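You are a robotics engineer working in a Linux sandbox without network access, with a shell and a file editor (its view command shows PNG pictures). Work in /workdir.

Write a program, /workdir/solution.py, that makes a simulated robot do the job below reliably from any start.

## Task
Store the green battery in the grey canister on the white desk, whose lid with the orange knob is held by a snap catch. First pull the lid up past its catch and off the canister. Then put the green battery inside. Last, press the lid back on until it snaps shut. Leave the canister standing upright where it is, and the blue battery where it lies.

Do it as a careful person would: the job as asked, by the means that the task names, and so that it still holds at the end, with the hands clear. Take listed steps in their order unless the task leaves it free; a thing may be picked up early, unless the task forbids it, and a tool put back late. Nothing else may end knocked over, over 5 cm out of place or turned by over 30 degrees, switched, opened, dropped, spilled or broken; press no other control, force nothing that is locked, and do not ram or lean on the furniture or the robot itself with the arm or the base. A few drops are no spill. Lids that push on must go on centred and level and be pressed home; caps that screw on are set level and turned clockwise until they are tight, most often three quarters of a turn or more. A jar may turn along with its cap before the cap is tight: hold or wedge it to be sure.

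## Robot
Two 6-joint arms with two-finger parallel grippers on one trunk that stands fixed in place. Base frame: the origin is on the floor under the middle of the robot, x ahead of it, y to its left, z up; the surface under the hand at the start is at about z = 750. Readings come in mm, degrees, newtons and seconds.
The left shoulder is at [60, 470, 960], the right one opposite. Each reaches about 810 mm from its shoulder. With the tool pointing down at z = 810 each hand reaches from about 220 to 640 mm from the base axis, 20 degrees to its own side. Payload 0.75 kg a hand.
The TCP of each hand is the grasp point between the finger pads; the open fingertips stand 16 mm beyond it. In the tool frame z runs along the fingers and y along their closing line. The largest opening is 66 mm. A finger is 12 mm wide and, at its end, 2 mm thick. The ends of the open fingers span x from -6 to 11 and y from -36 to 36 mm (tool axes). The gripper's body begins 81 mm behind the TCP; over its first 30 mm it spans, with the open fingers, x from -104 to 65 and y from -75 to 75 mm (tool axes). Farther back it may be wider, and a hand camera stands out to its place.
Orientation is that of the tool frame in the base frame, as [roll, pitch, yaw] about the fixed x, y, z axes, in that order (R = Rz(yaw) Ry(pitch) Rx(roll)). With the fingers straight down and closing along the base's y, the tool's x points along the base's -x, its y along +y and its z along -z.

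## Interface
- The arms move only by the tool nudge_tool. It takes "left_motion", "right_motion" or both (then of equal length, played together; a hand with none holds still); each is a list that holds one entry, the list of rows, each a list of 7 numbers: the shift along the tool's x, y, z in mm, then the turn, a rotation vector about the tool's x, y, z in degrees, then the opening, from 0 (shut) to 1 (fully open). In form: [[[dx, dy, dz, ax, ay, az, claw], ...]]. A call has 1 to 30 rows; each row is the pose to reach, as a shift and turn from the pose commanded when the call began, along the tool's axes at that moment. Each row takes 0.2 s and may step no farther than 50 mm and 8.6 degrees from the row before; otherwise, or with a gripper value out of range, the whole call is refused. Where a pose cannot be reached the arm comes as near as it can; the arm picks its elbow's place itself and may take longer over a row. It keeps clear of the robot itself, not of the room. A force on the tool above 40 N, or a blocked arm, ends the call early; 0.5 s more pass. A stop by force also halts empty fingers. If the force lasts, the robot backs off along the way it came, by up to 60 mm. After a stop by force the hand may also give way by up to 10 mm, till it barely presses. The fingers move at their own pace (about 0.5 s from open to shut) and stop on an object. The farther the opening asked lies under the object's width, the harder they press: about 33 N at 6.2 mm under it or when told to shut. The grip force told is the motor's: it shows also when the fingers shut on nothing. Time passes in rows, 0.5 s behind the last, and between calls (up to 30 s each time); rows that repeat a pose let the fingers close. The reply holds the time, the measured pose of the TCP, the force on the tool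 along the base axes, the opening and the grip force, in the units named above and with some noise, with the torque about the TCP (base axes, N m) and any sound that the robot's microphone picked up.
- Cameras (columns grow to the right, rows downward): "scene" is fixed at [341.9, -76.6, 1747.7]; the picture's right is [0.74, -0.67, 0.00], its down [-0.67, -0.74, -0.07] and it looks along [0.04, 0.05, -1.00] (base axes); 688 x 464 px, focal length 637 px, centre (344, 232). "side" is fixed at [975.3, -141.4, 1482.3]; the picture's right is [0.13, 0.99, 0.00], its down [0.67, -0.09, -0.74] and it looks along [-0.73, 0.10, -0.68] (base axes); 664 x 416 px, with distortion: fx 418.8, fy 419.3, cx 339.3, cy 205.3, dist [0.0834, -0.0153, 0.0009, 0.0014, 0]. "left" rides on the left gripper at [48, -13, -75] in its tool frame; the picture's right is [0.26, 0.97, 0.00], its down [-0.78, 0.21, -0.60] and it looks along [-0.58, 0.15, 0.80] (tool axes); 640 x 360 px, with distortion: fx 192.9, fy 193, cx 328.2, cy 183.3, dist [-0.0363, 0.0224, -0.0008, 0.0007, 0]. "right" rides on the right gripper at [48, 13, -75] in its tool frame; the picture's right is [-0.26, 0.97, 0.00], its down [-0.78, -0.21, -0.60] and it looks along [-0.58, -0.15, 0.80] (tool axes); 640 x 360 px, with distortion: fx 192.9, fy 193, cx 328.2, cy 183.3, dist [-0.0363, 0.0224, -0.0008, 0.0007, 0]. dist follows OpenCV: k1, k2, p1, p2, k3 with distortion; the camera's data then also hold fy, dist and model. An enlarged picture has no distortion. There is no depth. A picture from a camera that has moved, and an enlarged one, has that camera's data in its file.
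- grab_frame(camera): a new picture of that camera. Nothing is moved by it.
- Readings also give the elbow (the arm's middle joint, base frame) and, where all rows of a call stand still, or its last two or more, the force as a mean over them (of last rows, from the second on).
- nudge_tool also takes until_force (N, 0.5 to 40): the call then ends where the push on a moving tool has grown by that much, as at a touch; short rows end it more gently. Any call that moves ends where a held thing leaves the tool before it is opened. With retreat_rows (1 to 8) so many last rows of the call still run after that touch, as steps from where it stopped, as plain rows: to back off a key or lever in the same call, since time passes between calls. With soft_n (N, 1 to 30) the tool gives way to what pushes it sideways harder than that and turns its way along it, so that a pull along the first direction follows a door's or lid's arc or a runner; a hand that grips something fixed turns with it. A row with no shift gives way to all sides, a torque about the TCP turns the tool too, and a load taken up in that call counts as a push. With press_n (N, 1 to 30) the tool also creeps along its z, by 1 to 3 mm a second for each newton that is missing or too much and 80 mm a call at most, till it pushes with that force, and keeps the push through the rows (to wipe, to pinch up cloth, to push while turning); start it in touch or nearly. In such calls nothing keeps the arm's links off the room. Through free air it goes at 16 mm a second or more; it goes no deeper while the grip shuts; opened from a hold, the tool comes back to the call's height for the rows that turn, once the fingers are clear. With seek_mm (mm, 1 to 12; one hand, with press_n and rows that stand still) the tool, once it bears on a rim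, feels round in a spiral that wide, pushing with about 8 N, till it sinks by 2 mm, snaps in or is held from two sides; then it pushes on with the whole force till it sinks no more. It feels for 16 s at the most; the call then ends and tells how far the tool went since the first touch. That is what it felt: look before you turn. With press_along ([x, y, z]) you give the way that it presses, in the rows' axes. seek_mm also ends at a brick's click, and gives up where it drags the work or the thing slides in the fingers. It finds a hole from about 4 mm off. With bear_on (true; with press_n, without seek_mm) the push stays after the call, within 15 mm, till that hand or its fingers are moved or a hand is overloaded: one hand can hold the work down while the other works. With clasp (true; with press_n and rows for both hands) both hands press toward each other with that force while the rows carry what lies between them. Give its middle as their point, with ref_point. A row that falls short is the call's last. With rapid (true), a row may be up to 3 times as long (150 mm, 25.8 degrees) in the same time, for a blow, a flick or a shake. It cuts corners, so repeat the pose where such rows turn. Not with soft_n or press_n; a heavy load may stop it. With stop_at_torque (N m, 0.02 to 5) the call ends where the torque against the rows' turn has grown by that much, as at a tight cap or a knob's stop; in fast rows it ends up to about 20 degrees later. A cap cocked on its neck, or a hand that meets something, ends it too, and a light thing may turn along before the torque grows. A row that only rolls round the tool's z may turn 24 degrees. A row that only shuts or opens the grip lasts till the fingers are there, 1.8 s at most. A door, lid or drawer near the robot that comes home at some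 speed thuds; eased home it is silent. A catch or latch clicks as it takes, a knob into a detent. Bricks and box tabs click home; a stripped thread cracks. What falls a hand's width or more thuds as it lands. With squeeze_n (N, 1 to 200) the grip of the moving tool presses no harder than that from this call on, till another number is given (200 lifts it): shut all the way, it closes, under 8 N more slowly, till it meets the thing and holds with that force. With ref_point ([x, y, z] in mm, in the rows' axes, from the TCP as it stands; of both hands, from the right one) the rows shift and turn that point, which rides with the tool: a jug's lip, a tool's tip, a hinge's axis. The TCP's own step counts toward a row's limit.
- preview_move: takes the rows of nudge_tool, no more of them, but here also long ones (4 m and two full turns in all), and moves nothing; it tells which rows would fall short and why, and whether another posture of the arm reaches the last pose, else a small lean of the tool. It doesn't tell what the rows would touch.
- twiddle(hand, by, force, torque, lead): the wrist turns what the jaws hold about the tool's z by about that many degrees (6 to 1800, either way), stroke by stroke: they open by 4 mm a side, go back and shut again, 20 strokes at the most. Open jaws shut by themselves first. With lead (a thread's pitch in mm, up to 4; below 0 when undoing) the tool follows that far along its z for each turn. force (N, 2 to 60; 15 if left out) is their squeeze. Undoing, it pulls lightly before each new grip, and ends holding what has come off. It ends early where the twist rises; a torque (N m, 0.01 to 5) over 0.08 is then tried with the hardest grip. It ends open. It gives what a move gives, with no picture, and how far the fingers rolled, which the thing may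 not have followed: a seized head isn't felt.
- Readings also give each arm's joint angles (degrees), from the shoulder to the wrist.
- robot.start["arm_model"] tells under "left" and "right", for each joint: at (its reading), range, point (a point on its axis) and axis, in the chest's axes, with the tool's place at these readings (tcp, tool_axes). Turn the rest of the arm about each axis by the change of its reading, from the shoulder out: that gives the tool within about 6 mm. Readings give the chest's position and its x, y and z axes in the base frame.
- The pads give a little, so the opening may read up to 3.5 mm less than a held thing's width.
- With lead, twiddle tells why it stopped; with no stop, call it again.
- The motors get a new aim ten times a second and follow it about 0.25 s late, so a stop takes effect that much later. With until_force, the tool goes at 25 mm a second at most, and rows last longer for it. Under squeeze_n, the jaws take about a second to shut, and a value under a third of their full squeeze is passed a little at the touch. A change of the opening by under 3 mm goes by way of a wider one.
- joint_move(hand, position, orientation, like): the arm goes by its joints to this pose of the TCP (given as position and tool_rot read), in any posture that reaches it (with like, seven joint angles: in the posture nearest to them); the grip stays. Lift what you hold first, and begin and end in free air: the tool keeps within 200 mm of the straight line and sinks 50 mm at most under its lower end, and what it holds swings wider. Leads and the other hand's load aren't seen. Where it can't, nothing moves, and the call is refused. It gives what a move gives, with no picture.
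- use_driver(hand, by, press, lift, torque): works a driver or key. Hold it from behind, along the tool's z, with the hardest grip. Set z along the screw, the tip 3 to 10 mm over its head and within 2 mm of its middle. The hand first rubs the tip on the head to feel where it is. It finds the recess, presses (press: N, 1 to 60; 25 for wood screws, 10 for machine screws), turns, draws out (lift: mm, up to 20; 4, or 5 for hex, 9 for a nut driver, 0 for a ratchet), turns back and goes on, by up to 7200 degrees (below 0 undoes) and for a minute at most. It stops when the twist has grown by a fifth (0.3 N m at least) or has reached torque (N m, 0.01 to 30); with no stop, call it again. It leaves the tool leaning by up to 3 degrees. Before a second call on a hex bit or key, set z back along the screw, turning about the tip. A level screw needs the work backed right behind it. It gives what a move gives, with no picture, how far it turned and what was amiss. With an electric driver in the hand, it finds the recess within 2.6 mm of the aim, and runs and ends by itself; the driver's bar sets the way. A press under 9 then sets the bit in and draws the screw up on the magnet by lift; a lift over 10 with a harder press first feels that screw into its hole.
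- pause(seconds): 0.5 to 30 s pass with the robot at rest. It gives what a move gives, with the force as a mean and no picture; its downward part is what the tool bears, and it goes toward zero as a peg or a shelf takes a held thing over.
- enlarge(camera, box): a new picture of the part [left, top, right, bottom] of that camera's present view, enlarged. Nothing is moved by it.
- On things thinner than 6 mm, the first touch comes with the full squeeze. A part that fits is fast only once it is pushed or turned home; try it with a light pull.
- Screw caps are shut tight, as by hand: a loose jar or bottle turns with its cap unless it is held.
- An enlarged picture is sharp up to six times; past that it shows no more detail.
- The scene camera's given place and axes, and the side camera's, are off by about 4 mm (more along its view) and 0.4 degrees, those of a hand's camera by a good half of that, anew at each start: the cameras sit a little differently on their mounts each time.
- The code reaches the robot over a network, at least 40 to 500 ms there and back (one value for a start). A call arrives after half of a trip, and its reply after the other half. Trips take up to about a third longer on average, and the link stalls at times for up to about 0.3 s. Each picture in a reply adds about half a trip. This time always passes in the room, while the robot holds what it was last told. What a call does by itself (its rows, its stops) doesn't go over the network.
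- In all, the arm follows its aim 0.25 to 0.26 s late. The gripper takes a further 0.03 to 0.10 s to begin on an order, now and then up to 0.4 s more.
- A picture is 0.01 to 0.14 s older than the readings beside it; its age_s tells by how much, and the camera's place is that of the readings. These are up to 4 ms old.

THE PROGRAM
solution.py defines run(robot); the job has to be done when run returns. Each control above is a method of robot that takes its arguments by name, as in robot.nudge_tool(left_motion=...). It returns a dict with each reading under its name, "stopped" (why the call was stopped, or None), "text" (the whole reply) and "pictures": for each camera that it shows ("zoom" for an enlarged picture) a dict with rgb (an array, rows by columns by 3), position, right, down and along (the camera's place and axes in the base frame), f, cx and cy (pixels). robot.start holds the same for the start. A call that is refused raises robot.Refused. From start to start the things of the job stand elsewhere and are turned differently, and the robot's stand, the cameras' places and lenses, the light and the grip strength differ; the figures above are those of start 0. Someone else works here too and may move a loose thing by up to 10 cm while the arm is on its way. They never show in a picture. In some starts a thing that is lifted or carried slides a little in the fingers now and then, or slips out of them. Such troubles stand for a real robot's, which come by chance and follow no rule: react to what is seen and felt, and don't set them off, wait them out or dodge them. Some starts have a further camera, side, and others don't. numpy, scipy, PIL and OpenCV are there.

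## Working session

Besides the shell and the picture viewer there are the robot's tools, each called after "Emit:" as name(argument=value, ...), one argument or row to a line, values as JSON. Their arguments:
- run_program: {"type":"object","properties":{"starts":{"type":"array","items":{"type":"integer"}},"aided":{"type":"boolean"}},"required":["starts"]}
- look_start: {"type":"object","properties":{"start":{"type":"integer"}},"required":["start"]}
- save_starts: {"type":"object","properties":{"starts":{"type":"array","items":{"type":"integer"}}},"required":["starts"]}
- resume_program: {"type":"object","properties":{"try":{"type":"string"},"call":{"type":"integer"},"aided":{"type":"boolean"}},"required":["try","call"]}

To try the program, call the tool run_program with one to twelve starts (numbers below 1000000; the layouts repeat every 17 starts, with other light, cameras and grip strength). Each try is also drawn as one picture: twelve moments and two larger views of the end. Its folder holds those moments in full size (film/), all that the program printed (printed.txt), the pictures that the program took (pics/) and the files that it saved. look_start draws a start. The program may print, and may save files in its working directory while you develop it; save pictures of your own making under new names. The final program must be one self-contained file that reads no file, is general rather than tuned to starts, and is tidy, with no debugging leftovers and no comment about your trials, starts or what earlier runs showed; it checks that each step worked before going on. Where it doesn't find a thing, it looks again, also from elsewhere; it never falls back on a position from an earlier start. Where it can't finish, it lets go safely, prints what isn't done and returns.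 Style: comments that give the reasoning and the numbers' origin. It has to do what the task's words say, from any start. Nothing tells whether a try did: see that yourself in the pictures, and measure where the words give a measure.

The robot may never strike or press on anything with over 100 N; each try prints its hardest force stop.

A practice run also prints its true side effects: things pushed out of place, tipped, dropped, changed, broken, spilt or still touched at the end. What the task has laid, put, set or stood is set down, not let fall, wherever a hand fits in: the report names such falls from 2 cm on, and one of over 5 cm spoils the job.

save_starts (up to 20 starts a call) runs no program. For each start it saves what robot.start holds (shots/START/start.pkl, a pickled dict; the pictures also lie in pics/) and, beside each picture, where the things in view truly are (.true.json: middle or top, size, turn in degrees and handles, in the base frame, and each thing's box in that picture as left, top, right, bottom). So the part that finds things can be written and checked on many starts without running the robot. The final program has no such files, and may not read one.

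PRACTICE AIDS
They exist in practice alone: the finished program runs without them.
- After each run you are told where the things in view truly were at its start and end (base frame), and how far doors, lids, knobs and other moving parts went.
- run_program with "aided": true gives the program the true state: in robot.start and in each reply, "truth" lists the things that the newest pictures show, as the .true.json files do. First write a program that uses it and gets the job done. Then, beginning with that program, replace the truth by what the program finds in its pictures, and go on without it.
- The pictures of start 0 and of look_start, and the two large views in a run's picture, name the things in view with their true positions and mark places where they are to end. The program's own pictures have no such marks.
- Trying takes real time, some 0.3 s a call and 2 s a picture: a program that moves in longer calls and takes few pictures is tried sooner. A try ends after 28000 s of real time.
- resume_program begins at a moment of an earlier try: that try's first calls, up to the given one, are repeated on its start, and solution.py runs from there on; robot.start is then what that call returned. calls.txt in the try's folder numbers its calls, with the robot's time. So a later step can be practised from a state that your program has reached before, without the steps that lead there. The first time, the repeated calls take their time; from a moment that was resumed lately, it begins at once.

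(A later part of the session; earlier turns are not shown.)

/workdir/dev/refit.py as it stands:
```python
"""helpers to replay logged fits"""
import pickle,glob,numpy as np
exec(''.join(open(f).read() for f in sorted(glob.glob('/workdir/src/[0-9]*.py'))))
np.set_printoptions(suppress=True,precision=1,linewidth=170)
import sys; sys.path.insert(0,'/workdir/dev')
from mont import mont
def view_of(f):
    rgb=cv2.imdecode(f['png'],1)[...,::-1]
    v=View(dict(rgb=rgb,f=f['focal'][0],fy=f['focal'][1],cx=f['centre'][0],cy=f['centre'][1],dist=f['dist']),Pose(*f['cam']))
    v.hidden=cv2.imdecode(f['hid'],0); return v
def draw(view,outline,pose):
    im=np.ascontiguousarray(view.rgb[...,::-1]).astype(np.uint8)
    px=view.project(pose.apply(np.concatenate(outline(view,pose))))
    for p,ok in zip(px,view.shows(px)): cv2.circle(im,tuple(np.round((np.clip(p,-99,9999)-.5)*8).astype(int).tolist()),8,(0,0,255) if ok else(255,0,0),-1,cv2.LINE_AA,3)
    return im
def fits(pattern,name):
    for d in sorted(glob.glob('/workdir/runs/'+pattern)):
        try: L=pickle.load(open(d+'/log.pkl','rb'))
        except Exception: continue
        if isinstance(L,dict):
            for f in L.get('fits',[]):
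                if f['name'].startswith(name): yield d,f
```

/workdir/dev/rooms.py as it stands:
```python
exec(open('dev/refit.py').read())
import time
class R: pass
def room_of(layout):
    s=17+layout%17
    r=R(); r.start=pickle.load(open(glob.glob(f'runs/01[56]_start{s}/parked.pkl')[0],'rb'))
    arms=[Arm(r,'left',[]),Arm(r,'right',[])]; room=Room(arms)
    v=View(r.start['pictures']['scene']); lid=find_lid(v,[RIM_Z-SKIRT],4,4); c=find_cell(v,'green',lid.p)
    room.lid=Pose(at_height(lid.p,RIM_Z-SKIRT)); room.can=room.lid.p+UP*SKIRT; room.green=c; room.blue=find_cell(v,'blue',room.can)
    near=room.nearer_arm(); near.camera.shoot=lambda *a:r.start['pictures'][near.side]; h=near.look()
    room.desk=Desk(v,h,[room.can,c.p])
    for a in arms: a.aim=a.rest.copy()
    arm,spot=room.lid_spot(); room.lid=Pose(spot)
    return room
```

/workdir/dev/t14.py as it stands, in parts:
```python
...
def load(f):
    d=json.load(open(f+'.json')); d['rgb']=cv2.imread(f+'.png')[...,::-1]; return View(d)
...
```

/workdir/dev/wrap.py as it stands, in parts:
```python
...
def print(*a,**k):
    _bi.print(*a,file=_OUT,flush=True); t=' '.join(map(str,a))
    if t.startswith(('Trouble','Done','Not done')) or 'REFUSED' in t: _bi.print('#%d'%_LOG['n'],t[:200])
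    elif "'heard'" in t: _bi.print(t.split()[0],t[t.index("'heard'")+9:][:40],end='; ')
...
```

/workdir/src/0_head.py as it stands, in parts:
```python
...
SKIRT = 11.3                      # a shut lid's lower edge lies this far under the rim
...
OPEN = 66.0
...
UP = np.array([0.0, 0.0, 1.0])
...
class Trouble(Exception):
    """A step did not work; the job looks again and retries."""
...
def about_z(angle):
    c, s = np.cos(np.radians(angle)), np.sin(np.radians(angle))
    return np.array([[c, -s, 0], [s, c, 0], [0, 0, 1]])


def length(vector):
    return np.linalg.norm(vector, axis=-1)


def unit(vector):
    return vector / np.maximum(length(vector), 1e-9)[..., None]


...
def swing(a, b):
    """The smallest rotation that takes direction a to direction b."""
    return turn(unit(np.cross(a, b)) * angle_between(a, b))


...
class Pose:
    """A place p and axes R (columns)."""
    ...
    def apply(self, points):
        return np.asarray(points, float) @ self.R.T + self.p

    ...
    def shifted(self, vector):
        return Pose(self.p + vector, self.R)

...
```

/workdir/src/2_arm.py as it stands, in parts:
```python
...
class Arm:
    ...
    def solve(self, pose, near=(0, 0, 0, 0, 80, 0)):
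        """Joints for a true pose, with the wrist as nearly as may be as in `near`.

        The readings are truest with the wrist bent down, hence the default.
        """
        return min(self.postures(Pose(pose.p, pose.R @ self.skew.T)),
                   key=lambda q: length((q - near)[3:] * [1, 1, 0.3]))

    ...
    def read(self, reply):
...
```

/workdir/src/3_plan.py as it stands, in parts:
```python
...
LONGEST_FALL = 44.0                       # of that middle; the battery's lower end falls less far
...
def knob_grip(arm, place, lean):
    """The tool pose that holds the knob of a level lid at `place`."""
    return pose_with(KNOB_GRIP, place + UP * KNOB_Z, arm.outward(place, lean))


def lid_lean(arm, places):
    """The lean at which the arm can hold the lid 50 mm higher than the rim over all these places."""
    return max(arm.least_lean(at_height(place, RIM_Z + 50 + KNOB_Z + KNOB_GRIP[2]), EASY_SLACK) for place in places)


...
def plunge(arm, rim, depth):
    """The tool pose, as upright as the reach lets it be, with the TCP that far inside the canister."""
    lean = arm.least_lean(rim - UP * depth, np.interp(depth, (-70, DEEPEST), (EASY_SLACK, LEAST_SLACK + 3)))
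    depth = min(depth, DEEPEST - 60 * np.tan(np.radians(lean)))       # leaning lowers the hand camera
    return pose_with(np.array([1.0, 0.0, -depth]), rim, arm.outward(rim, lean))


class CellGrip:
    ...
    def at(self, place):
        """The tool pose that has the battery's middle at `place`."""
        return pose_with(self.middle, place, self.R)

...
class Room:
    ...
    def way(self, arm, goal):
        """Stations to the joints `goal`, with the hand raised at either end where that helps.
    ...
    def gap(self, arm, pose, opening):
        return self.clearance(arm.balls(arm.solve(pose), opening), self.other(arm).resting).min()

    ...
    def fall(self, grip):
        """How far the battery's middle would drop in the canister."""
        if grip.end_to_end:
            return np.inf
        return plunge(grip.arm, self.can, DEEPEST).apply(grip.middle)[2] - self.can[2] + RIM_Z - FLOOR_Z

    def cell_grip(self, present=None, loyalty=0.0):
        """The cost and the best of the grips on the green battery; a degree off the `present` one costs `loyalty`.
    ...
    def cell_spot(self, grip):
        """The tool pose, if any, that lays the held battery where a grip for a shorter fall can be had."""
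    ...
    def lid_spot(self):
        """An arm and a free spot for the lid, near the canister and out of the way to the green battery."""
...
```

View /workdir/view/a.png

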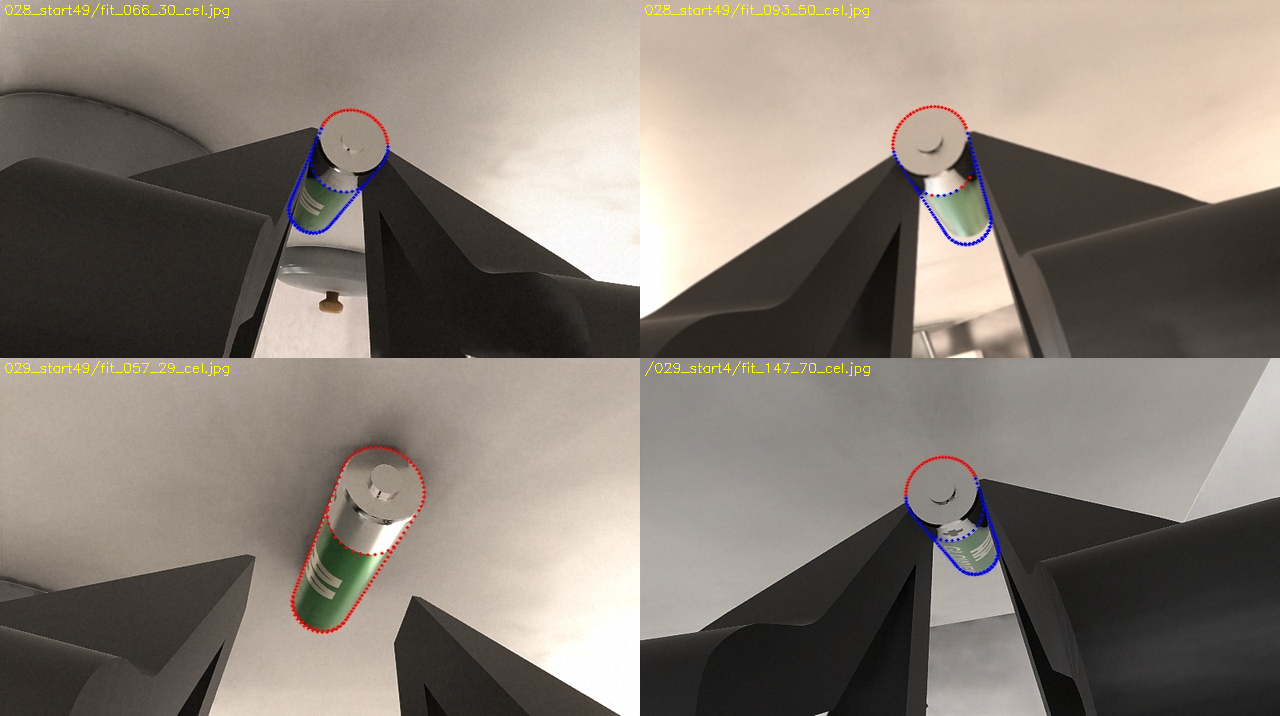

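Emit:
run_program(
  starts=[102,103,104,105,106,107,108,109,110,111,112,113],
  aided=true,
)

```text
start 102: the program ran to its end; ended at 188 s after 122 calls; force stops 0; side effects: none; picture: runs/030_start102/film.png
truly, at the start (base frame, mm): canister middle [433.0, -62.0, 817.0], turned -67.0 degrees; aa battery middle [592.0, -67.0, 757.0], turned -172.0 degrees; lid middle [433.0, -62.0, 893.0], turned -67.0 degrees; aa battery middle [259.0, -290.0, 757.0], turned -45.0 degrees
truly, at the end (base frame, mm): canister middle [434.0, -62.0, 817.0], turned -67.0 degrees; aa battery middle [423.0, -67.0, 761.0], turned -128.0 degrees; aa battery middle [259.0, -290.0, 757.0], turned -45.0 degrees; lid middle [434.0, -62.0, 892.0], turned -69.0 degrees
truly, parts that move: ctrl key slides from 0 (shut) to 2 (open) mm: -0 at the start, -0 to -0 on the way, -0 at the end; shift key slides from 0 (shut) to 2 (open) mm: -0 at the start, -0 to -0 on the way, -0 at the end; caps key slides from 0 (shut) to 2 (open) mm: -0 at the start, -0 to -0 on the way, -0 at the end; tab key slides from 0 (shut) to 2 (open) mm: -0 at the start, -0 to -0 on the way, -0 at the end; esc key slides from 0 (shut) to 2 (open) mm: -0 at the start, -0 to -0 on the way, -0 at the end
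#21 'pop'}; #113 'snap'}; #122 Done: the green battery is in the canister and the lid has snapped shut.

start 103: the program ran to its end; ended at 182 s after 128 calls; force stops 0; side effects: none; picture: runs/030_start103/film.png
truly, at the start (base frame, mm): canister middle [294.0, -88.0, 817.0], turned 63.0 degrees; aa battery middle [521.0, 36.0, 757.0], turned -81.0 degrees; lid middle [294.0, -88.0, 893.0], turned 63.0 degrees; aa battery middle [231.0, -192.0, 757.0], turned -45.0 degrees
truly, at the end (base frame, mm): canister middle [295.0, -87.0, 817.0], turned 62.0 degrees; aa battery middle [292.0, -89.0, 761.0], turned -125.0 degrees; lid middle [295.0, -87.0, 892.0], turned 63.0 degrees; aa battery middle [231.0, -192.0, 757.0], turned -45.0 degrees
#21 'pop'}; #119 'snap'}; #128 Done: the green battery is in the canister and the lid has snapped shut.

start 104: the program ran to its end; ended at 182 s after 124 calls; force stops 0; side effects: none; picture: runs/030_start104/film.png
truly, at the start (base frame, mm): canister middle [296.0, -7.0, 817.0], turned -35.0 degrees; aa battery middle [587.0, -41.0, 757.0], turned 15.0 degrees; lid middle [296.0, -7.0, 893.0], turned -35.0 degrees; aa battery middle [246.0, -207.0, 757.0], turned -45.0 degrees
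truly, at the end (base frame, mm): canister middle [298.0, -5.0, 817.0], turned -35.0 degrees; aa battery middle [299.0, -5.0, 761.0], turned 62.0 degrees; aa battery middle [246.0, -207.0, 757.0], turned -45.0 degrees; lid middle [298.0, -5.0, 893.0], turned -35.0 degrees
#20 'pop'}; #115 'snap'}; #124 Done: the green battery is in the canister and the lid has snapped shut.

start 105: the program ran to its end; ended at 186 s after 128 calls; force stops 0; side effects: none; picture: runs/030_start105/film.png
truly, at the start (base frame, mm): canister middle [236.0, 65.0, 817.0], turned -177.0 degrees; aa battery middle [308.0, 289.0, 757.0], turned 76.0 degrees; lid middle [236.0, 65.0, 893.0], turned -177.0 degrees
truly, at the end (base frame, mm): canister middle [238.0, 62.0, 817.0], turned -176.0 degrees; aa battery middle [239.0, 66.0, 761.0], turned 112.0 degrees; lid middle [238.0, 62.0, 893.0], turned -176.0 degrees
truly, parts that move: ctrl key slides from 0 (shut) to 2 (open) mm: -0 at the start, -0 to -0 on the way, -0 at the end; shift key slides from 0 (shut) to 2 (open) mm: -0 at the start, -0 to -0 on the way, -0 at the end; caps key slides from 0 (shut) to 2 (open) mm: -0 at the start, -0 to -0 on the way, -0 at the end; tab key slides from 0 (shut) to 2 (open) mm: -0 at the start, -0 to -0 on the way, -0 at the end; esc key slides from 0 (shut) to 2 (open) mm: -0 at the start, -0 to -0 on the way, -0 at the end
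#21 'pop'}; #119 'snap'}; #128 Done: the green battery is in the canister and the lid has snapped shut.

start 106: the program ran to its end; ended at 223 s after 163 calls; force stops 0; side effects: none; picture: runs/030_start106/film.png
truly, at the start (base frame, mm): canister middle [383.0, -63.0, 817.0], turned 47.0 degrees; aa battery middle [562.0, 39.0, 757.0], turned -162.0 degrees; lid middle [383.0, -63.0, 893.0], turned 47.0 degrees; aa battery middle [338.0, -165.0, 757.0], turned -45.0 degrees
truly, at the end (base frame, mm): canister middle [384.0, -60.0, 817.0], turned 47.0 degrees; aa battery middle [376.0, -74.0, 761.0], turned -120.0 degrees; lid middle [383.0, -60.0, 892.0], turned 46.0 degrees; aa battery middle [338.0, -165.0, 757.0], turned -45.0 degrees
truly, parts that move: ctrl key slides from 0 (shut) to 2 (open) mm: -0 at the start, -0 to -0 on the way, -0 at the end; shift key slides from 0 (shut) to 2 (open) mm: -0 at the start, -0 to -0 on the way, -0 at the end; caps key slides from 0 (shut) to 2 (open) mm: -0 at the start, -0 to -0 on the way, -0 at the end; tab key slides from 0 (shut) to 2 (open) mm: -0 at the start, -0 to -0 on the way, -0 at the end; esc key slides from 0 (shut) to 2 (open) mm: -0 at the start, -0 to -0 on the way, -0 at the end; alt key slides from 0 (shut) to 2 (open) mm: -0 at the start, -0 to -0 on the way, -0 at the end; letter a key slides from 0 (shut) to 2 (open) mm: -0 at the start, -0 to -0 on the way, -0 at the end; one key slides from 0 (shut) to 2 (open) mm: -0 at the start, -0 to -0 on the way, -0 at the end
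#21 'pop'}; #154 'snap'}; #163 Done: the green battery is in the canister and the lid has snapped shut.

start 107: the program ran to its end; ended at 169 s after 125 calls; force stops 0; side effects: none; picture: runs/030_start107/film.png
truly, at the start (base frame, mm): canister middle [327.0, -132.0, 817.0], turned 21.0 degrees; aa battery middle [531.0, -57.0, 757.0], turned -14.0 degrees; lid middle [327.0, -132.0, 893.0], turned 21.0 degrees; aa battery middle [353.0, -313.0, 757.0], turned -45.0 degrees
truly, at the end (base frame, mm): canister middle [329.0, -126.0, 817.0], turned 22.0 degrees; aa battery middle [329.0, -125.0, 761.0], turned 55.0 degrees; lid middle [329.0, -126.0, 893.0], turned 22.0 degrees; aa battery middle [353.0, -313.0, 757.0], turned -45.0 degrees
truly, parts that move: ctrl key slides from 0 (shut) to 2 (open) mm: -0 at the start, -0 to -0 on the way, -0 at the end; shift key slides from 0 (shut) to 2 (open) mm: -0 at the start, -0 to -0 on the way, -0 at the end; caps key slides from 0 (shut) to 2 (open) mm: -0 at the start, -0 to -0 on the way, -0 at the end; tab key slides from 0 (shut) to 2 (open) mm: -0 at the start, -0 to -0 on the way, -0 at the end; esc key slides from 0 (shut) to 2 (open) mm: -0 at the start, -0 to -0 on the way, -0 at the end; alt key slides from 0 (shut) to 2 (open) mm: -0 at the start, -0 to -0 on the way, -0 at the end; letter a key slides from 0 (shut) to 2 (open) mm: -0 at the start, -0 to -0 on the way, -0 at the end; one key slides from 0 (shut) to 2 (open) mm: -0 at the start, -0 to -0 on the way, -0 at the end
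#20 'pop'}; #116 'snap'}; #125 Done: the green battery is in the canister and the lid has snapped shut.

start 108: the program ran to its end; ended at 228 s after 127 calls; force stops 0; side effects: none; picture: runs/030_start108/film.png
truly, at the start (base frame, mm): canister middle [469.0, 57.0, 817.0], turned -174.0 degrees; aa battery middle [582.0, 136.0, 757.0], turned 133.0 degrees; lid middle [469.0, 57.0, 893.0], turned -174.0 degrees; aa battery middle [337.0, -166.0, 757.0], turned -45.0 degrees
truly, at the end (base frame, mm): canister middle [469.0, 56.0, 817.0], turned -175.0 degrees; aa battery middle [462.0, 65.0, 761.0], turned 133.0 degrees; aa battery middle [337.0, -166.0, 757.0], turned -45.0 degrees; lid middle [469.0, 56.0, 892.0], turned -175.0 degrees
#21 'pop'}; #118 'snap'}; #127 Done: the green battery is in the canister and the lid has snapped shut.

start 109: the program ran to its end; ended at 178 s after 125 calls; force stops 0; side effects: none; picture: runs/030_start109/film.png
truly, at the start (base frame, mm): canister middle [352.0, -74.0, 817.0], turned -139.0 degrees; aa battery middle [521.0, -68.0, 757.0], turned 31.0 degrees; lid middle [352.0, -74.0, 893.0], turned -139.0 degrees; aa battery middle [358.0, -318.0, 757.0], turned -45.0 degrees
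truly, at the end (base frame, mm): canister middle [355.0, -72.0, 817.0], turned -140.0 degrees; aa battery middle [361.0, -67.0, 761.0], turned 48.0 degrees; lid middle [355.0, -72.0, 892.0], turned -141.0 degrees; aa battery middle [358.0, -318.0, 757.0], turned -45.0 degrees
truly, parts that move: ctrl key slides from 0 (shut) to 2 (open) mm: -0 at the start, -0 to -0 on the way, -0 at the end; shift key slides from 0 (shut) to 2 (open) mm: -0 at the start, -0 to -0 on the way, -0 at the end; caps key slides from 0 (shut) to 2 (open) mm: -0 at the start, -0 to -0 on the way, -0 at the end; tab key slides from 0 (shut) to 2 (open) mm: -0 at the start, -0 to -0 on the way, -0 at the end; esc key slides from 0 (shut) to 2 (open) mm: -0 at the start, -0 to -0 on the way, -0 at the end; alt key slides from 0 (shut) to 2 (open) mm: -0 at the start, -0 to -0 on the way, -0 at the end; letter a key slides from 0 (shut) to 2 (open) mm: -0 at the start, -0 to -0 on the way, -0 at the end; one key slides from 0 (shut) to 2 (open) mm: -0 at the start, -0 to -0 on the way, -0 at the end
#21 'pop'}; #116 'snap'}; #125 Done: the green battery is in the canister and the lid has snapped shut.

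start 110: the program ran to its end; ended at 169 s after 126 calls; force stops 0; side effects: none; picture: runs/030_start110/film.png
truly, at the start (base frame, mm): canister middle [294.0, -86.0, 817.0], turned -98.0 degrees; aa battery middle [488.0, -18.0, 757.0], turned -169.0 degrees; lid middle [294.0, -86.0, 893.0], turned -98.0 degrees; aa battery middle [267.0, -235.0, 757.0], turned -45.0 degrees
truly, at the end (base frame, mm): canister middle [294.0, -85.0, 817.0], turned -98.0 degrees; aa battery middle [300.0, -78.0, 761.0], turned -123.0 degrees; lid middle [294.0, -85.0, 892.0], turned -98.0 degrees; aa battery middle [267.0, -235.0, 757.0], turned -45.0 degrees
truly, parts that move: ctrl key slides from 0 (shut) to 2 (open) mm: -0 at the start, -0 to -0 on the way, -0 at the end; caps key slides from 0 (shut) to 2 (open) mm: -0 at the start, -0 to -0 on the way, -0 at the end; tab key slides from 0 (shut) to 2 (open) mm: -0 at the start, -0 to -0 on the way, -0 at the end; esc key slides from 0 (shut) to 2 (open) mm: -0 at the start, -0 to -0 on the way, -0 at the end
#21 'pop'}; #117 'snap'}; #126 Done: the green battery is in the canister and the lid has snapped shut.

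start 111: the program ran to its end; ended at 188 s after 122 calls; force stops 0; side effects: none; picture: runs/030_start111/film.png
truly, at the start (base frame, mm): canister middle [315.0, -18.0, 817.0], turned -149.0 degrees; aa battery middle [557.0, 107.0, 757.0], turned -113.0 degrees; lid middle [315.0, -18.0, 893.0], turned -149.0 degrees; aa battery middle [202.0, -163.0, 757.0], turned -45.0 degrees
truly, at the end (base frame, mm): canister middle [310.0, -12.0, 817.0], turned -150.0 degrees; aa battery middle [311.0, -11.0, 761.0], turned -68.0 degrees; aa battery middle [202.0, -163.0, 757.0], turned -45.0 degrees; lid middle [311.0, -12.0, 892.0], turned -149.0 degrees
#20 'pop'}; #113 'snap'}; #122 Done: the green battery is in the canister and the lid has snapped shut.

start 112: the program ran to its end; ended at 194 s after 125 calls; force stops 0; side effects: none; picture: runs/030_start112/film.png
truly, at the start (base frame, mm): canister middle [261.0, -76.0, 817.0], turned -109.0 degrees; aa battery middle [494.0, 74.0, 757.0], turned 52.0 degrees; lid middle [261.0, -76.0, 893.0], turned -109.0 degrees; aa battery middle [211.0, -171.0, 757.0], turned -45.0 degrees
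truly, at the end (base frame, mm): canister middle [263.0, -72.0, 817.0], turned -110.0 degrees; aa battery middle [256.0, -79.0, 761.0], turned 58.0 degrees; lid middle [263.0, -72.0, 892.0], turned -108.0 degrees; aa battery middle [211.0, -171.0, 757.0], turned -45.0 degrees
#20 'pop'}; #116 'snap'}; #125 Done: the green battery is in the canister and the lid has snapped shut.

start 113: the program ran to its end; ended at 215 s after 131 calls; force stops 0; side effects: none; picture: runs/030_start113/film.png
truly, at the start (base frame, mm): canister middle [333.0, 5.0, 817.0], turned -14.0 degrees; aa battery middle [496.0, -79.0, 757.0], turned -124.0 degrees; lid middle [333.0, 5.0, 893.0], turned -14.0 degrees; aa battery middle [293.0, -209.0, 757.0], turned -45.0 degrees
truly, at the end (base frame, mm): canister middle [335.0, 2.0, 817.0], turned -14.0 degrees; aa battery middle [335.0, 0.0, 761.0], turned -113.0 degrees; aa battery middle [293.0, -209.0, 757.0], turned -45.0 degrees; lid middle [335.0, 2.0, 893.0], turned -15.0 degrees
#24 'pop'}; #122 'snap'}; #131 Done: the green battery is in the canister and the lid has snapped shut.
```

```bash
cd /workdir; cat > dev/t18.py <<'EOF'
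exec(open('dev/rooms.py').read())
from collections import Counter
rng=np.random.default_rng(int(sys.argv[1])); res=Counter()
for L in range(17):
  room=room_of(L); can0,g0=room.can.copy(),room.green.p.copy()
  for k in range(3):
    out=[]; room.relays=0
    for a in room.arms: a.aim=a.rest.copy(); a.claw=1.0
    while True:
        room.can=can0+np.r_[rng.uniform(-45,45,2),0]; p=g0+np.r_[rng.uniform(-45,45,2),0]
        if length((p-room.can)[:2])>125 and length(p[:2])<620 and room.can[0]>235 and (not room.blue or length((room.blue.p-room.can)[:2])>105): break
    yaw=rng.uniform(0,180); room.green=Pose(p,swing(UP,about_z(yaw)[:,0])); room.lid=Pose(room.can-UP*SKIRT)
    try:
        arm,spot=room.lid_spot(); out.append('lid %s%d'%(arm.side[0],lid_lean(arm,[spot,room.can])))
        room.way(arm,arm.solve(knob_grip(arm,room.lid.p+UP*50,lid_lean(arm,[spot,room.can]))))
        room.lid=Pose(spot)
        while True:
            cost,g=room.cell_grip()
            if not g: raise Trouble('NOGRIP')
            above=g.at(room.green.p+UP*40); g.arm.claw=1.0 if room.gap(g.arm,above,OPEN)>20 else g.opening/OPEN
            room.way(g.arm,g.arm.solve(above)); g.arm.aim=g.arm.solve(above)
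            out.append('%s y%d l%d s%d f%.0f c%.0f'%(g.arm.side[0],g.yaw,g.lean,g.slant,room.fall(g),cost))
            b=room.relays<4 and room.fall(g)>LONGEST_FALL and room.cell_spot(g)
            if not b: break
            room.way(g.arm,g.arm.solve(b.shifted(UP*40))); g.arm.aim=g.arm.rest.copy()
            room.relays+=1
            ax=b.R[:,1] if g.end_to_end else np.cross(b.R[:,1],UP)
            room.green=Pose(b.apply(g.middle)+np.r_[rng.normal(0,7,2),0],swing(UP,unit(ax))); out.append(str(room.green.p[:2].round()))
        if g.end_to_end: raise Trouble('E2E')
        room.way(g.arm,g.arm.solve(plunge(g.arm,room.can,-75)))
        key='relays%d fall%d'%(room.relays,room.fall(g)//5*5)
    except Trouble as t: key=str(t)
    res[key]+=1
    if key not in('relays0 fall35','relays0 fall40'): print(L,room.can[:2].round(),p[:2].round(),round(yaw),key,'|',' -> '.join(out),flush=True)
print(res)
EOF
for i in 1 2; do python3 dev/t18.py $i > /tmp/t18_$i.txt & done; wait; cat /tmp/t18_*.txt
python3 - <<'EOF'
import pickle,glob
for d in sorted(glob.glob('/workdir/runs/030_*')):
    L=pickle.load(open(d+'/log.pkl','rb')); print(d[-8:],[(o['name'][:3],o['centre'],o['tilt']) for o in L['truth'] if o['name'][:3] in('can','lid')])
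EOF
```

```text
0 [390. -36.] [589. -80.] 142 relays1 fall35 | lid r6 -> r y51 l40 s90 finf c55 -> [ 566. -142.] -> r y2 l40 s0 f39 c41
0 [399. -68.] [559. -86.] 135 relays1 fall35 | lid r2 -> r y45 l20 s90 finf c63 -> [ 567. -137.] -> r y82 l40 s0 f39 c41
2 [294. -49.] [610. -10.] 107 relays1 fall35 | lid r0 -> r y36 l52 s-70 finf c66 -> [ 627. -164.] -> r y78 l40 s0 f39 c39
4 [397. -31.] [546.  46.] 35 relays1 fall45 | lid r10 -> l y-54 l40 s90 finf c56 -> [498. 160.] -> l y-65 l40 s0 f47 c51
4 [400. -63.] [568.  72.] 131 relays1 fall40 | lid r2 -> l y-49 l36 s0 f59 c53 -> [420. 104.] -> r y55 l28 s0 f41 c49
5 [ 310. -125.] [578. -32.] 142 relays1 fall35 | lid r0 -> l y-37 l44 s0 f64 c53 -> [466.  56.] -> r y14 l40 s0 f39 c40
8 [ 342. -112.] [516. -15.] 145 relays1 fall35 | lid r0 -> l y-34 l40 s0 f64 c53 -> [452.  64.] -> r y14 l40 s0 f39 c41
9 [344. -60.] [558.  90.] 86 relays1 fall40 | lid r0 -> l y-94 l40 s0 f47 c50 -> [502.  19.] -> r y75 l32 s0 f40 c46
12 [368. -15.] [498.  50.] 11 relays1 fall35 | lid r8 -> l y-78 l40 s90 finf c56 -> [533. 136.] -> l y-83 l40 s0 f39 c41
15 [ 359. -145.] [440. -30.] 112 relays1 fall35 | lid r0 -> l y-68 l36 s0 f85 c54 -> [449. 112.] -> r y37 l40 s0 f39 c40
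Counter({'relays0 fall35': 22, 'relays0 fall40': 19, 'relays1 fall35': 7, 'relays1 fall40': 2, 'relays1 fall45': 1})
0 [447. -66.] [598. -23.] 123 relays1 fall35 | lid r10 -> l y-47 l52 s10 f74 c82 -> [426.  88.] -> r y14 l40 s0 f39 c42
1 [327. -94.] [555.  40.] 149 relays1 fall35 | lid r0 -> l y-30 l36 s0 f56 c54 -> [459. -45.] -> r y108 l40 s0 f39 c40
4 [420. -54.] [580.  14.] 99 relays0 fall60 | lid r8 -> l y-71 l44 s10 f61 c56
6 [483.  21.] [573. 151.] 113 relays0 fall50 | lid r34 -> l y-67 l40 s0 f52 c54
9 [364. -40.] [572.  96.] 42 relays1 fall35 | lid r2 -> l y21 l40 s-20 f46 c56 -> [529. -22.] -> r y93 l40 s0 f39 c39
14 [339. -66.] [556.  32.] 147 relays1 fall35 | lid r0 -> l y-33 l40 s0 f47 c51 -> [472.  80.] -> r y77 l36 s0 f40 c43
Counter({'relays0 fall40': 23, 'relays0 fall35': 22, 'relays1 fall35': 4, 'relays0 fall60': 1, 'relays0 fall50': 1})
start102 [('can', [434.0, -62.0, 817.0], 0), ('lid', [434.0, -62.0, 892.0], 0)]
start103 [('can', [295.0, -87.0, 817.0], 0), ('lid', [295.0, -87.0, 892.0], 0)]
start104 [('can', [298.0, -5.0, 817.0], 0), ('lid', [298.0, -5.0, 893.0], 0)]
start105 [('can', [238.0, 62.0, 817.0], 0), ('lid', [238.0, 62.0, 893.0], 0)]
start106 [('can', [384.0, -60.0, 817.0], 0), ('lid', [383.0, -60.0, 892.0], 0)]
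start107 [('can', [329.0, -126.0, 817.0], 0), ('lid', [329.0, -126.0, 893.0], 0)]
start108 [('can', [469.0, 56.0, 817.0], 0), ('lid', [469.0, 56.0, 892.0], 0)]
start109 [('can', [355.0, -72.0, 817.0], 0), ('lid', [355.0, -72.0, 892.0], 0)]
start110 [('can', [294.0, -85.0, 817.0], 0), ('lid', [294.0, -85.0, 892.0], 0)]
start111 [('can', [310.0, -12.0, 817.0], 0), ('lid', [311.0, -12.0, 892.0], 0)]
start112 [('can', [263.0, -72.0, 817.0], 0), ('lid', [263.0, -72.0, 892.0], 0)]
start113 [('can', [335.0, 2.0, 817.0], 0), ('lid', [335.0, 2.0, 893.0], 0)]
```

Emit:
run_program(
  starts=[114,115,116,117,118,119,120,121,122,123,124,125],
  aided=true,
)

```text
start 114: the program ran to its end; ended at 248 s after 159 calls; force stops 0; side effects: none; picture: runs/031_start114/film.png
truly, at the start (base frame, mm): canister middle [337.0, 0.0, 817.0], turned 5.0 degrees; aa battery middle [547.0, 20.0, 757.0], turned -176.0 degrees; lid middle [337.0, 0.0, 893.0], turned 5.0 degrees; aa battery middle [333.0, -169.0, 757.0], turned -45.0 degrees
truly, at the end (base frame, mm): canister middle [339.0, 4.0, 817.0], turned 4.0 degrees; aa battery middle [337.0, -1.0, 761.0], turned 117.0 degrees; lid middle [339.0, 4.0, 893.0], turned 4.0 degrees; aa battery middle [333.0, -169.0, 757.0], turned -45.0 degrees
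truly, parts that move: esc key slides from 0 (shut) to 2 (open) mm: -0 at the start, -0 to -0 on the way, -0 at the end; tab key slides from 0 (shut) to 2 (open) mm: -0 at the start, -0 to -0 on the way, -0 at the end; one key slides from 0 (shut) to 2 (open) mm: -0 at the start, -0 to -0 on the way, -0 at the end; ctrl key slides from 0 (shut) to 2 (open) mm: -0 at the start, -0 to -0 on the way, -0 at the end; caps key slides from 0 (shut) to 2 (open) mm: -0 at the start, -0 to -0 on the way, -0 at the end; shift key slides from 0 (shut) to 2 (open) mm: -0 at the start, -0 to -0 on the way, -0 at the end
#22 'pop'}; #69 Trouble: the left arm's move ended early: the battery slipped out of the fingers.
#150 'snap'}; #159 Done: the green battery is in the canister and the lid has snapped shut.

start 115: the program ran to its end; ended at 200 s after 128 calls; force stops 0; side effects: none; picture: runs/031_start115/film.png
truly, at the start (base frame, mm): canister middle [328.0, -89.0, 817.0], turned 129.0 degrees; aa battery middle [518.0, -49.0, 757.0], turned 111.0 degrees; lid middle [328.0, -89.0, 893.0], turned 129.0 degrees; aa battery middle [328.0, -246.0, 757.0], turned -45.0 degrees
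truly, at the end (base frame, mm): canister middle [330.0, -87.0, 817.0], turned 129.0 degrees; aa battery middle [328.0, -91.0, 761.0], turned 59.0 degrees; lid middle [330.0, -87.0, 892.0], turned 128.0 degrees; aa battery middle [328.0, -246.0, 757.0], turned -45.0 degrees
truly, parts that move: ctrl key slides from 0 (shut) to 2 (open) mm: -0 at the start, -0 to -0 on the way, -0 at the end; shift key slides from 0 (shut) to 2 (open) mm: -0 at the start, -0 to -0 on the way, -0 at the end; caps key slides from 0 (shut) to 2 (open) mm: -0 at the start, -0 to -0 on the way, -0 at the end; tab key slides from 0 (shut) to 2 (open) mm: -0 at the start, -0 to -0 on the way, -0 at the end; esc key slides from 0 (shut) to 2 (open) mm: -0 at the start, -0 to -0 on the way, -0 at the end
#23 'pop'}; #119 'snap'}; #128 Done: the green battery is in the canister and the lid has snapped shut.

start 116: the program ran to its end; ended at 170 s after 123 calls; force stops 0; side effects: none; picture: runs/031_start116/film.png
truly, at the start (base frame, mm): canister middle [313.0, -38.0, 817.0], turned 88.0 degrees; aa battery middle [525.0, -17.0, 757.0], turned 67.0 degrees; lid middle [313.0, -38.0, 893.0], turned 88.0 degrees; aa battery middle [233.0, -264.0, 757.0], turned -45.0 degrees
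truly, at the end (base frame, mm): canister middle [313.0, -37.0, 817.0], turned 87.0 degrees; aa battery middle [313.0, -39.0, 761.0], turned 56.0 degrees; aa battery middle [233.0, -264.0, 757.0], turned -45.0 degrees; lid middle [313.0, -37.0, 892.0], turned 89.0 degrees
truly, parts that move: ctrl key slides from 0 (shut) to 2 (open) mm: -0 at the start, -0 to -0 on the way, -0 at the end; alt key slides from 0 (shut) to 2 (open) mm: -0 at the start, -0 to -0 on the way, -0 at the end; caps key slides from 0 (shut) to 2 (open) mm: -0 at the start, -0 to -0 on the way, -0 at the end; tab key slides from 0 (shut) to 2 (open) mm: -0 at the start, -0 to -0 on the way, -0 at the end; esc key slides from 0 (shut) to 2 (open) mm: -0 at the start, -0 to -0 on the way, -0 at the end; one key slides from 0 (shut) to 2 (open) mm: -0 at the start, -0 to -0 on the way, -0 at the end
#21 'pop'}; #114 'snap'}; #123 Done: the green battery is in the canister and the lid has snapped shut.

start 117: the program ran to its end; ended at 282 s after 163 calls; force stops 0; side effects: none; picture: runs/031_start117/film.png
truly, at the start (base frame, mm): canister middle [327.0, -106.0, 817.0], turned 113.0 degrees; aa battery middle [452.0, -33.0, 757.0], turned -112.0 degrees; lid middle [327.0, -106.0, 893.0], turned 113.0 degrees; aa battery middle [258.0, -244.0, 757.0], turned -45.0 degrees
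truly, at the end (base frame, mm): canister middle [331.0, -105.0, 817.0], turned 112.0 degrees; aa battery middle [325.0, -113.0, 761.0], turned 59.0 degrees; lid middle [331.0, -105.0, 893.0], turned 116.0 degrees; aa battery middle [258.0, -244.0, 757.0], turned -45.0 degrees
truly, parts that move: ctrl key slides from 0 (shut) to 2 (open) mm: -0 at the start, -0 to -0 on the way, -0 at the end
#19 'pop'}; #154 'snap'}; #163 Done: the green battery is in the canister and the lid has snapped shut.

start 118: the program ran to its end; ended at 205 s after 125 calls; force stops 0; side effects: none; picture: runs/031_start118/film.png
truly, at the start (base frame, mm): canister middle [358.0, -113.0, 817.0], turned -139.0 degrees; aa battery middle [632.0, -138.0, 757.0], turned -7.0 degrees; lid middle [358.0, -113.0, 893.0], turned -139.0 degrees; aa battery middle [353.0, -243.0, 757.0], turned -45.0 degrees
truly, at the end (base frame, mm): canister middle [358.0, -109.0, 817.0], turned -137.0 degrees; aa battery middle [347.0, -103.0, 761.0], turned 54.0 degrees; lid middle [358.0, -109.0, 892.0], turned -138.0 degrees; aa battery middle [353.0, -243.0, 757.0], turned -45.0 degrees
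truly, parts that move: ctrl key slides from 0 (shut) to 2 (open) mm: -0 at the start, -0 to -0 on the way, -0 at the end; shift key slides from 0 (shut) to 2 (open) mm: -0 at the start, -0 to -0 on the way, -0 at the end; caps key slides from 0 (shut) to 2 (open) mm: -0 at the start, -0 to -0 on the way, -0 at the end; tab key slides from 0 (shut) to 2 (open) mm: -0 at the start, -0 to -0 on the way, -0 at the end; alt key slides from 0 (shut) to 2 (open) mm: -0 at the start, -0 to -0 on the way, -0 at the end; esc key slides from 0 (shut) to 2 (open) mm: -0 at the start, -0 to -0 on the way, -0 at the end; letter z key slides from 0 (shut) to 2 (open) mm: -0 at the start, -0 to -0 on the way, -0 at the end; letter a key slides from 0 (shut) to 2 (open) mm: -0 at the start, -0 to -0 on the way, -0 at the end
#20 'pop'}; #116 'snap'}; #125 Done: the green battery is in the canister and the lid has snapped shut.

start 119: the program ran to its end; ended at 174 s after 130 calls; force stops 0; side effects: none; picture: runs/031_start119/film.png
truly, at the start (base frame, mm): canister middle [433.0, -62.0, 817.0], turned -67.0 degrees; aa battery middle [592.0, -67.0, 757.0], turned -172.0 degrees; lid middle [433.0, -62.0, 893.0], turned -67.0 degrees; aa battery middle [259.0, -290.0, 757.0], turned -45.0 degrees
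truly, at the end (base frame, mm): canister middle [432.0, -60.0, 817.0], turned -68.0 degrees; aa battery middle [433.0, -60.0, 761.0], turned -129.0 degrees; aa battery middle [259.0, -290.0, 757.0], turned -45.0 degrees; lid middle [432.0, -60.0, 893.0], turned -67.0 degrees
truly, parts that move: ctrl key slides from 0 (shut) to 2 (open) mm: -0 at the start, -0 to -0 on the way, -0 at the end; shift key slides from 0 (shut) to 2 (open) mm: -0 at the start, -0 to -0 on the way, -0 at the end; caps key slides from 0 (shut) to 2 (open) mm: -0 at the start, -0 to -0 on the way, -0 at the end; tab key slides from 0 (shut) to 2 (open) mm: -0 at the start, -0 to -0 on the way, -0 at the end; esc key slides from 0 (shut) to 2 (open) mm: -0 at the start, -0 to -0 on the way, -0 at the end; one key slides from 0 (shut) to 2 (open) mm: -0 at the start, -0 to -0 on the way, -0 at the end; alt key slides from 0 (shut) to 2 (open) mm: -0 at the start, -0 to -0 on the way, -0 at the end; letter a key slides from 0 (shut) to 2 (open) mm: -0 at the start, -0 to -0 on the way, -0 at the end
#21 'pop'}; #121 'snap'}; #130 Done: the green battery is in the canister and the lid has snapped shut.

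start 120: the program ran to its end; ended at 201 s after 132 calls; force stops 0; side effects: none; picture: runs/031_start120/film.png
truly, at the start (base frame, mm): canister middle [294.0, -88.0, 817.0], turned 63.0 degrees; aa battery middle [521.0, 36.0, 757.0], turned -81.0 degrees; lid middle [294.0, -88.0, 893.0], turned 63.0 degrees; aa battery middle [231.0, -192.0, 757.0], turned -45.0 degrees
truly, at the end (base frame, mm): canister middle [296.0, -84.0, 817.0], turned 63.0 degrees; aa battery middle [294.0, -88.0, 761.0], turned -121.0 degrees; lid middle [296.0, -84.0, 893.0], turned 62.0 degrees; aa battery middle [231.0, -192.0, 757.0], turned -45.0 degrees
#21 'pop'}; #123 'snap'}; #132 Done: the green battery is in the canister and the lid has snapped shut.

start 121: the program ran to its end; ended at 181 s after 129 calls; force stops 0; side effects: none; picture: runs/031_start121/film.png
truly, at the start (base frame, mm): canister middle [296.0, -7.0, 817.0], turned -35.0 degrees; aa battery middle [587.0, -41.0, 757.0], turned 15.0 degrees; lid middle [296.0, -7.0, 893.0], turned -35.0 degrees; aa battery middle [246.0, -207.0, 757.0], turned -45.0 degrees
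truly, at the end (base frame, mm): canister middle [298.0, -4.0, 817.0], turned -35.0 degrees; aa battery middle [296.0, -11.0, 761.0], turned 63.0 degrees; aa battery middle [246.0, -207.0, 757.0], turned -45.0 degrees; lid middle [298.0, -4.0, 893.0], turned -35.0 degrees
#22 'pop'}; #120 'snap'}; #129 Done: the green battery is in the canister and the lid has snapped shut.

start 122: the program ran to its end; ended at 201 s after 130 calls; force stops 0; side effects: none; picture: runs/031_start122/film.png
truly, at the start (base frame, mm): canister middle [236.0, 65.0, 817.0], turned -177.0 degrees; aa battery middle [308.0, 289.0, 757.0], turned 76.0 degrees; lid middle [236.0, 65.0, 893.0], turned -177.0 degrees; aa battery middle [305.0, -12.0, 757.0], turned 0.0 degrees; jewellery tree middle [466.0, 663.0, 873.0], turned -24.0 degrees
truly, at the end (base frame, mm): canister middle [238.0, 63.0, 817.0], turned -176.0 degrees; aa battery middle [239.0, 69.0, 761.0], turned 113.0 degrees; lid middle [238.0, 63.0, 893.0], turned -176.0 degrees
truly, parts that move: ctrl key slides from 0 (shut) to 2 (open) mm: -0 at the start, -0 to -0 on the way, -0 at the end; caps key slides from 0 (shut) to 2 (open) mm: -0 at the start, -0 to -0 on the way, -0 at the end; shift key slides from 0 (shut) to 2 (open) mm: -0 at the start, -0 to -0 on the way, -0 at the end; tab key slides from 0 (shut) to 2 (open) mm: -0 at the start, -0 to -0 on the way, -0 at the end; esc key slides from 0 (shut) to 2 (open) mm: -0 at the start, -0 to -0 on the way, -0 at the end; one key slides from 0 (shut) to 2 (open) mm: -0 at the start, -0 to -0 on the way, -0 at the end; alt key slides from 0 (shut) to 2 (open) mm: -0 at the start, -0 to -0 on the way, -0 at the end; letter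 a key slides from 0 (shut) to 2 (open) mm: -0 at the start, -0 to -0 on the way, -0 at the end
#22 'pop'}; #121 'snap'}; #130 Done: the green battery is in the canister and the lid has snapped shut.

start 123: the program ran to its end; ended at 308 s after 232 calls; force stops 0; side effects: none; picture: runs/031_start123/film.png
truly, at the start (base frame, mm): canister middle [383.0, -63.0, 817.0], turned 46.0 degrees; aa battery middle [562.0, 39.0, 757.0], turned -162.0 degrees; lid middle [383.0, -63.0, 893.0], turned 46.0 degrees; aa battery middle [337.0, -165.0, 757.0], turned -45.0 degrees
truly, at the end (base frame, mm): canister middle [385.0, -60.0, 817.0], turned 47.0 degrees; aa battery middle [389.0, -53.0, 761.0], turned -121.0 degrees; lid middle [385.0, -60.0, 893.0], turned 46.0 degrees; aa battery middle [337.0, -165.0, 757.0], turned -45.0 degrees
truly, parts that move: ctrl key slides from 0 (shut) to 2 (open) mm: -0 at the start, -0 to -0 on the way, -0 at the end; shift key slides from 0 (shut) to 2 (open) mm: -0 at the start, -0 to -0 on the way, -0 at the end; caps key slides from 0 (shut) to 2 (open) mm: -0 at the start, -0 to -0 on the way, -0 at the end; tab key slides from 0 (shut) to 2 (open) mm: -0 at the start, -0 to -0 on the way, -0 at the end; esc key slides from 0 (shut) to 2 (open) mm: -0 at the start, -0 to -0 on the way, -0 at the end; alt key slides from 0 (shut) to 2 (open) mm: -0 at the start, -0 to -0 on the way, -0 at the end; letter a key slides from 0 (shut) to 2 (open) mm: -0 at the start, -0 to -0 on the way, -0 at the end; one key slides from 0 (shut) to 2 (open) mm: -0 at the start, -0 to -0 on the way, -0 at the end
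#21 'pop'}; #103 Trouble: the battery has slid in the fingers.
#105 Trouble: the right arm's move ended early: the battery slipped out of the fingers.
#131 Trouble: the battery has slid in the fingers.
#223 'snap'}; #232 Done: the green battery is in the canister and the lid has snapped shut.

start 124: the program ran to its end; ended at 165 s after 130 calls; force stops 0; side effects: none; picture: runs/031_start124/film.png
truly, at the start (base frame, mm): canister middle [327.0, -132.0, 817.0], turned 21.0 degrees; aa battery middle [531.0, -57.0, 757.0], turned -14.0 degrees; lid middle [327.0, -132.0, 893.0], turned 21.0 degrees; aa battery middle [353.0, -313.0, 757.0], turned -45.0 degrees
truly, at the end (base frame, mm): canister middle [328.0, -129.0, 817.0], turned 21.0 degrees; aa battery middle [331.0, -126.0, 761.0], turned 52.0 degrees; lid middle [328.0, -129.0, 892.0], turned 21.0 degrees; aa battery middle [353.0, -313.0, 757.0], turned -45.0 degrees
truly, parts that move: ctrl key slides from 0 (shut) to 2 (open) mm: -0 at the start, -0 to -0 on the way, -0 at the end; shift key slides from 0 (shut) to 2 (open) mm: -0 at the start, -0 to -0 on the way, -0 at the end; caps key slides from 0 (shut) to 2 (open) mm: -0 at the start, -0 to -0 on the way, -0 at the end; tab key slides from 0 (shut) to 2 (open) mm: -0 at the start, -0 to -0 on the way, -0 at the end; esc key slides from 0 (shut) to 2 (open) mm: -0 at the start, -0 to -0 on the way, -0 at the end; alt key slides from 0 (shut) to 2 (open) mm: -0 at the start, -0 to -0 on the way, -0 at the end; one key slides from 0 (shut) to 2 (open) mm: -0 at the start, -0 to -0 on the way, -0 at the end; letter a key slides from 0 (shut) to 2 (open) mm: -0 at the start, -0 to -0 on the way, -0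 at the end
#21 'pop'}; #121 'snap'}; #123 'pop'}; #124 'snap'}; #130 Done: the green battery is in the canister and the lid has snapped shut.

start 125: the program ran to its end; ended at 178 s after 126 calls; force stops 0; side effects: none; picture: runs/031_start125/film.png
truly, at the start (base frame, mm): canister middle [469.0, 57.0, 817.0], turned -174.0 degrees; aa battery middle [582.0, 136.0, 757.0], turned 133.0 degrees; lid middle [469.0, 57.0, 893.0], turned -174.0 degrees; aa battery middle [337.0, -166.0, 757.0], turned -45.0 degrees
truly, at the end (base frame, mm): canister middle [470.0, 56.0, 817.0], turned -175.0 degrees; aa battery middle [463.0, 62.0, 761.0], turned 132.0 degrees; aa battery middle [337.0, -166.0, 757.0], turned -45.0 degrees; lid middle [470.0, 56.0, 893.0], turned -174.0 degrees
#22 'pop'}; #117 'snap'}; #126 Done: the green battery is in the canister and the lid has snapped shut.
```

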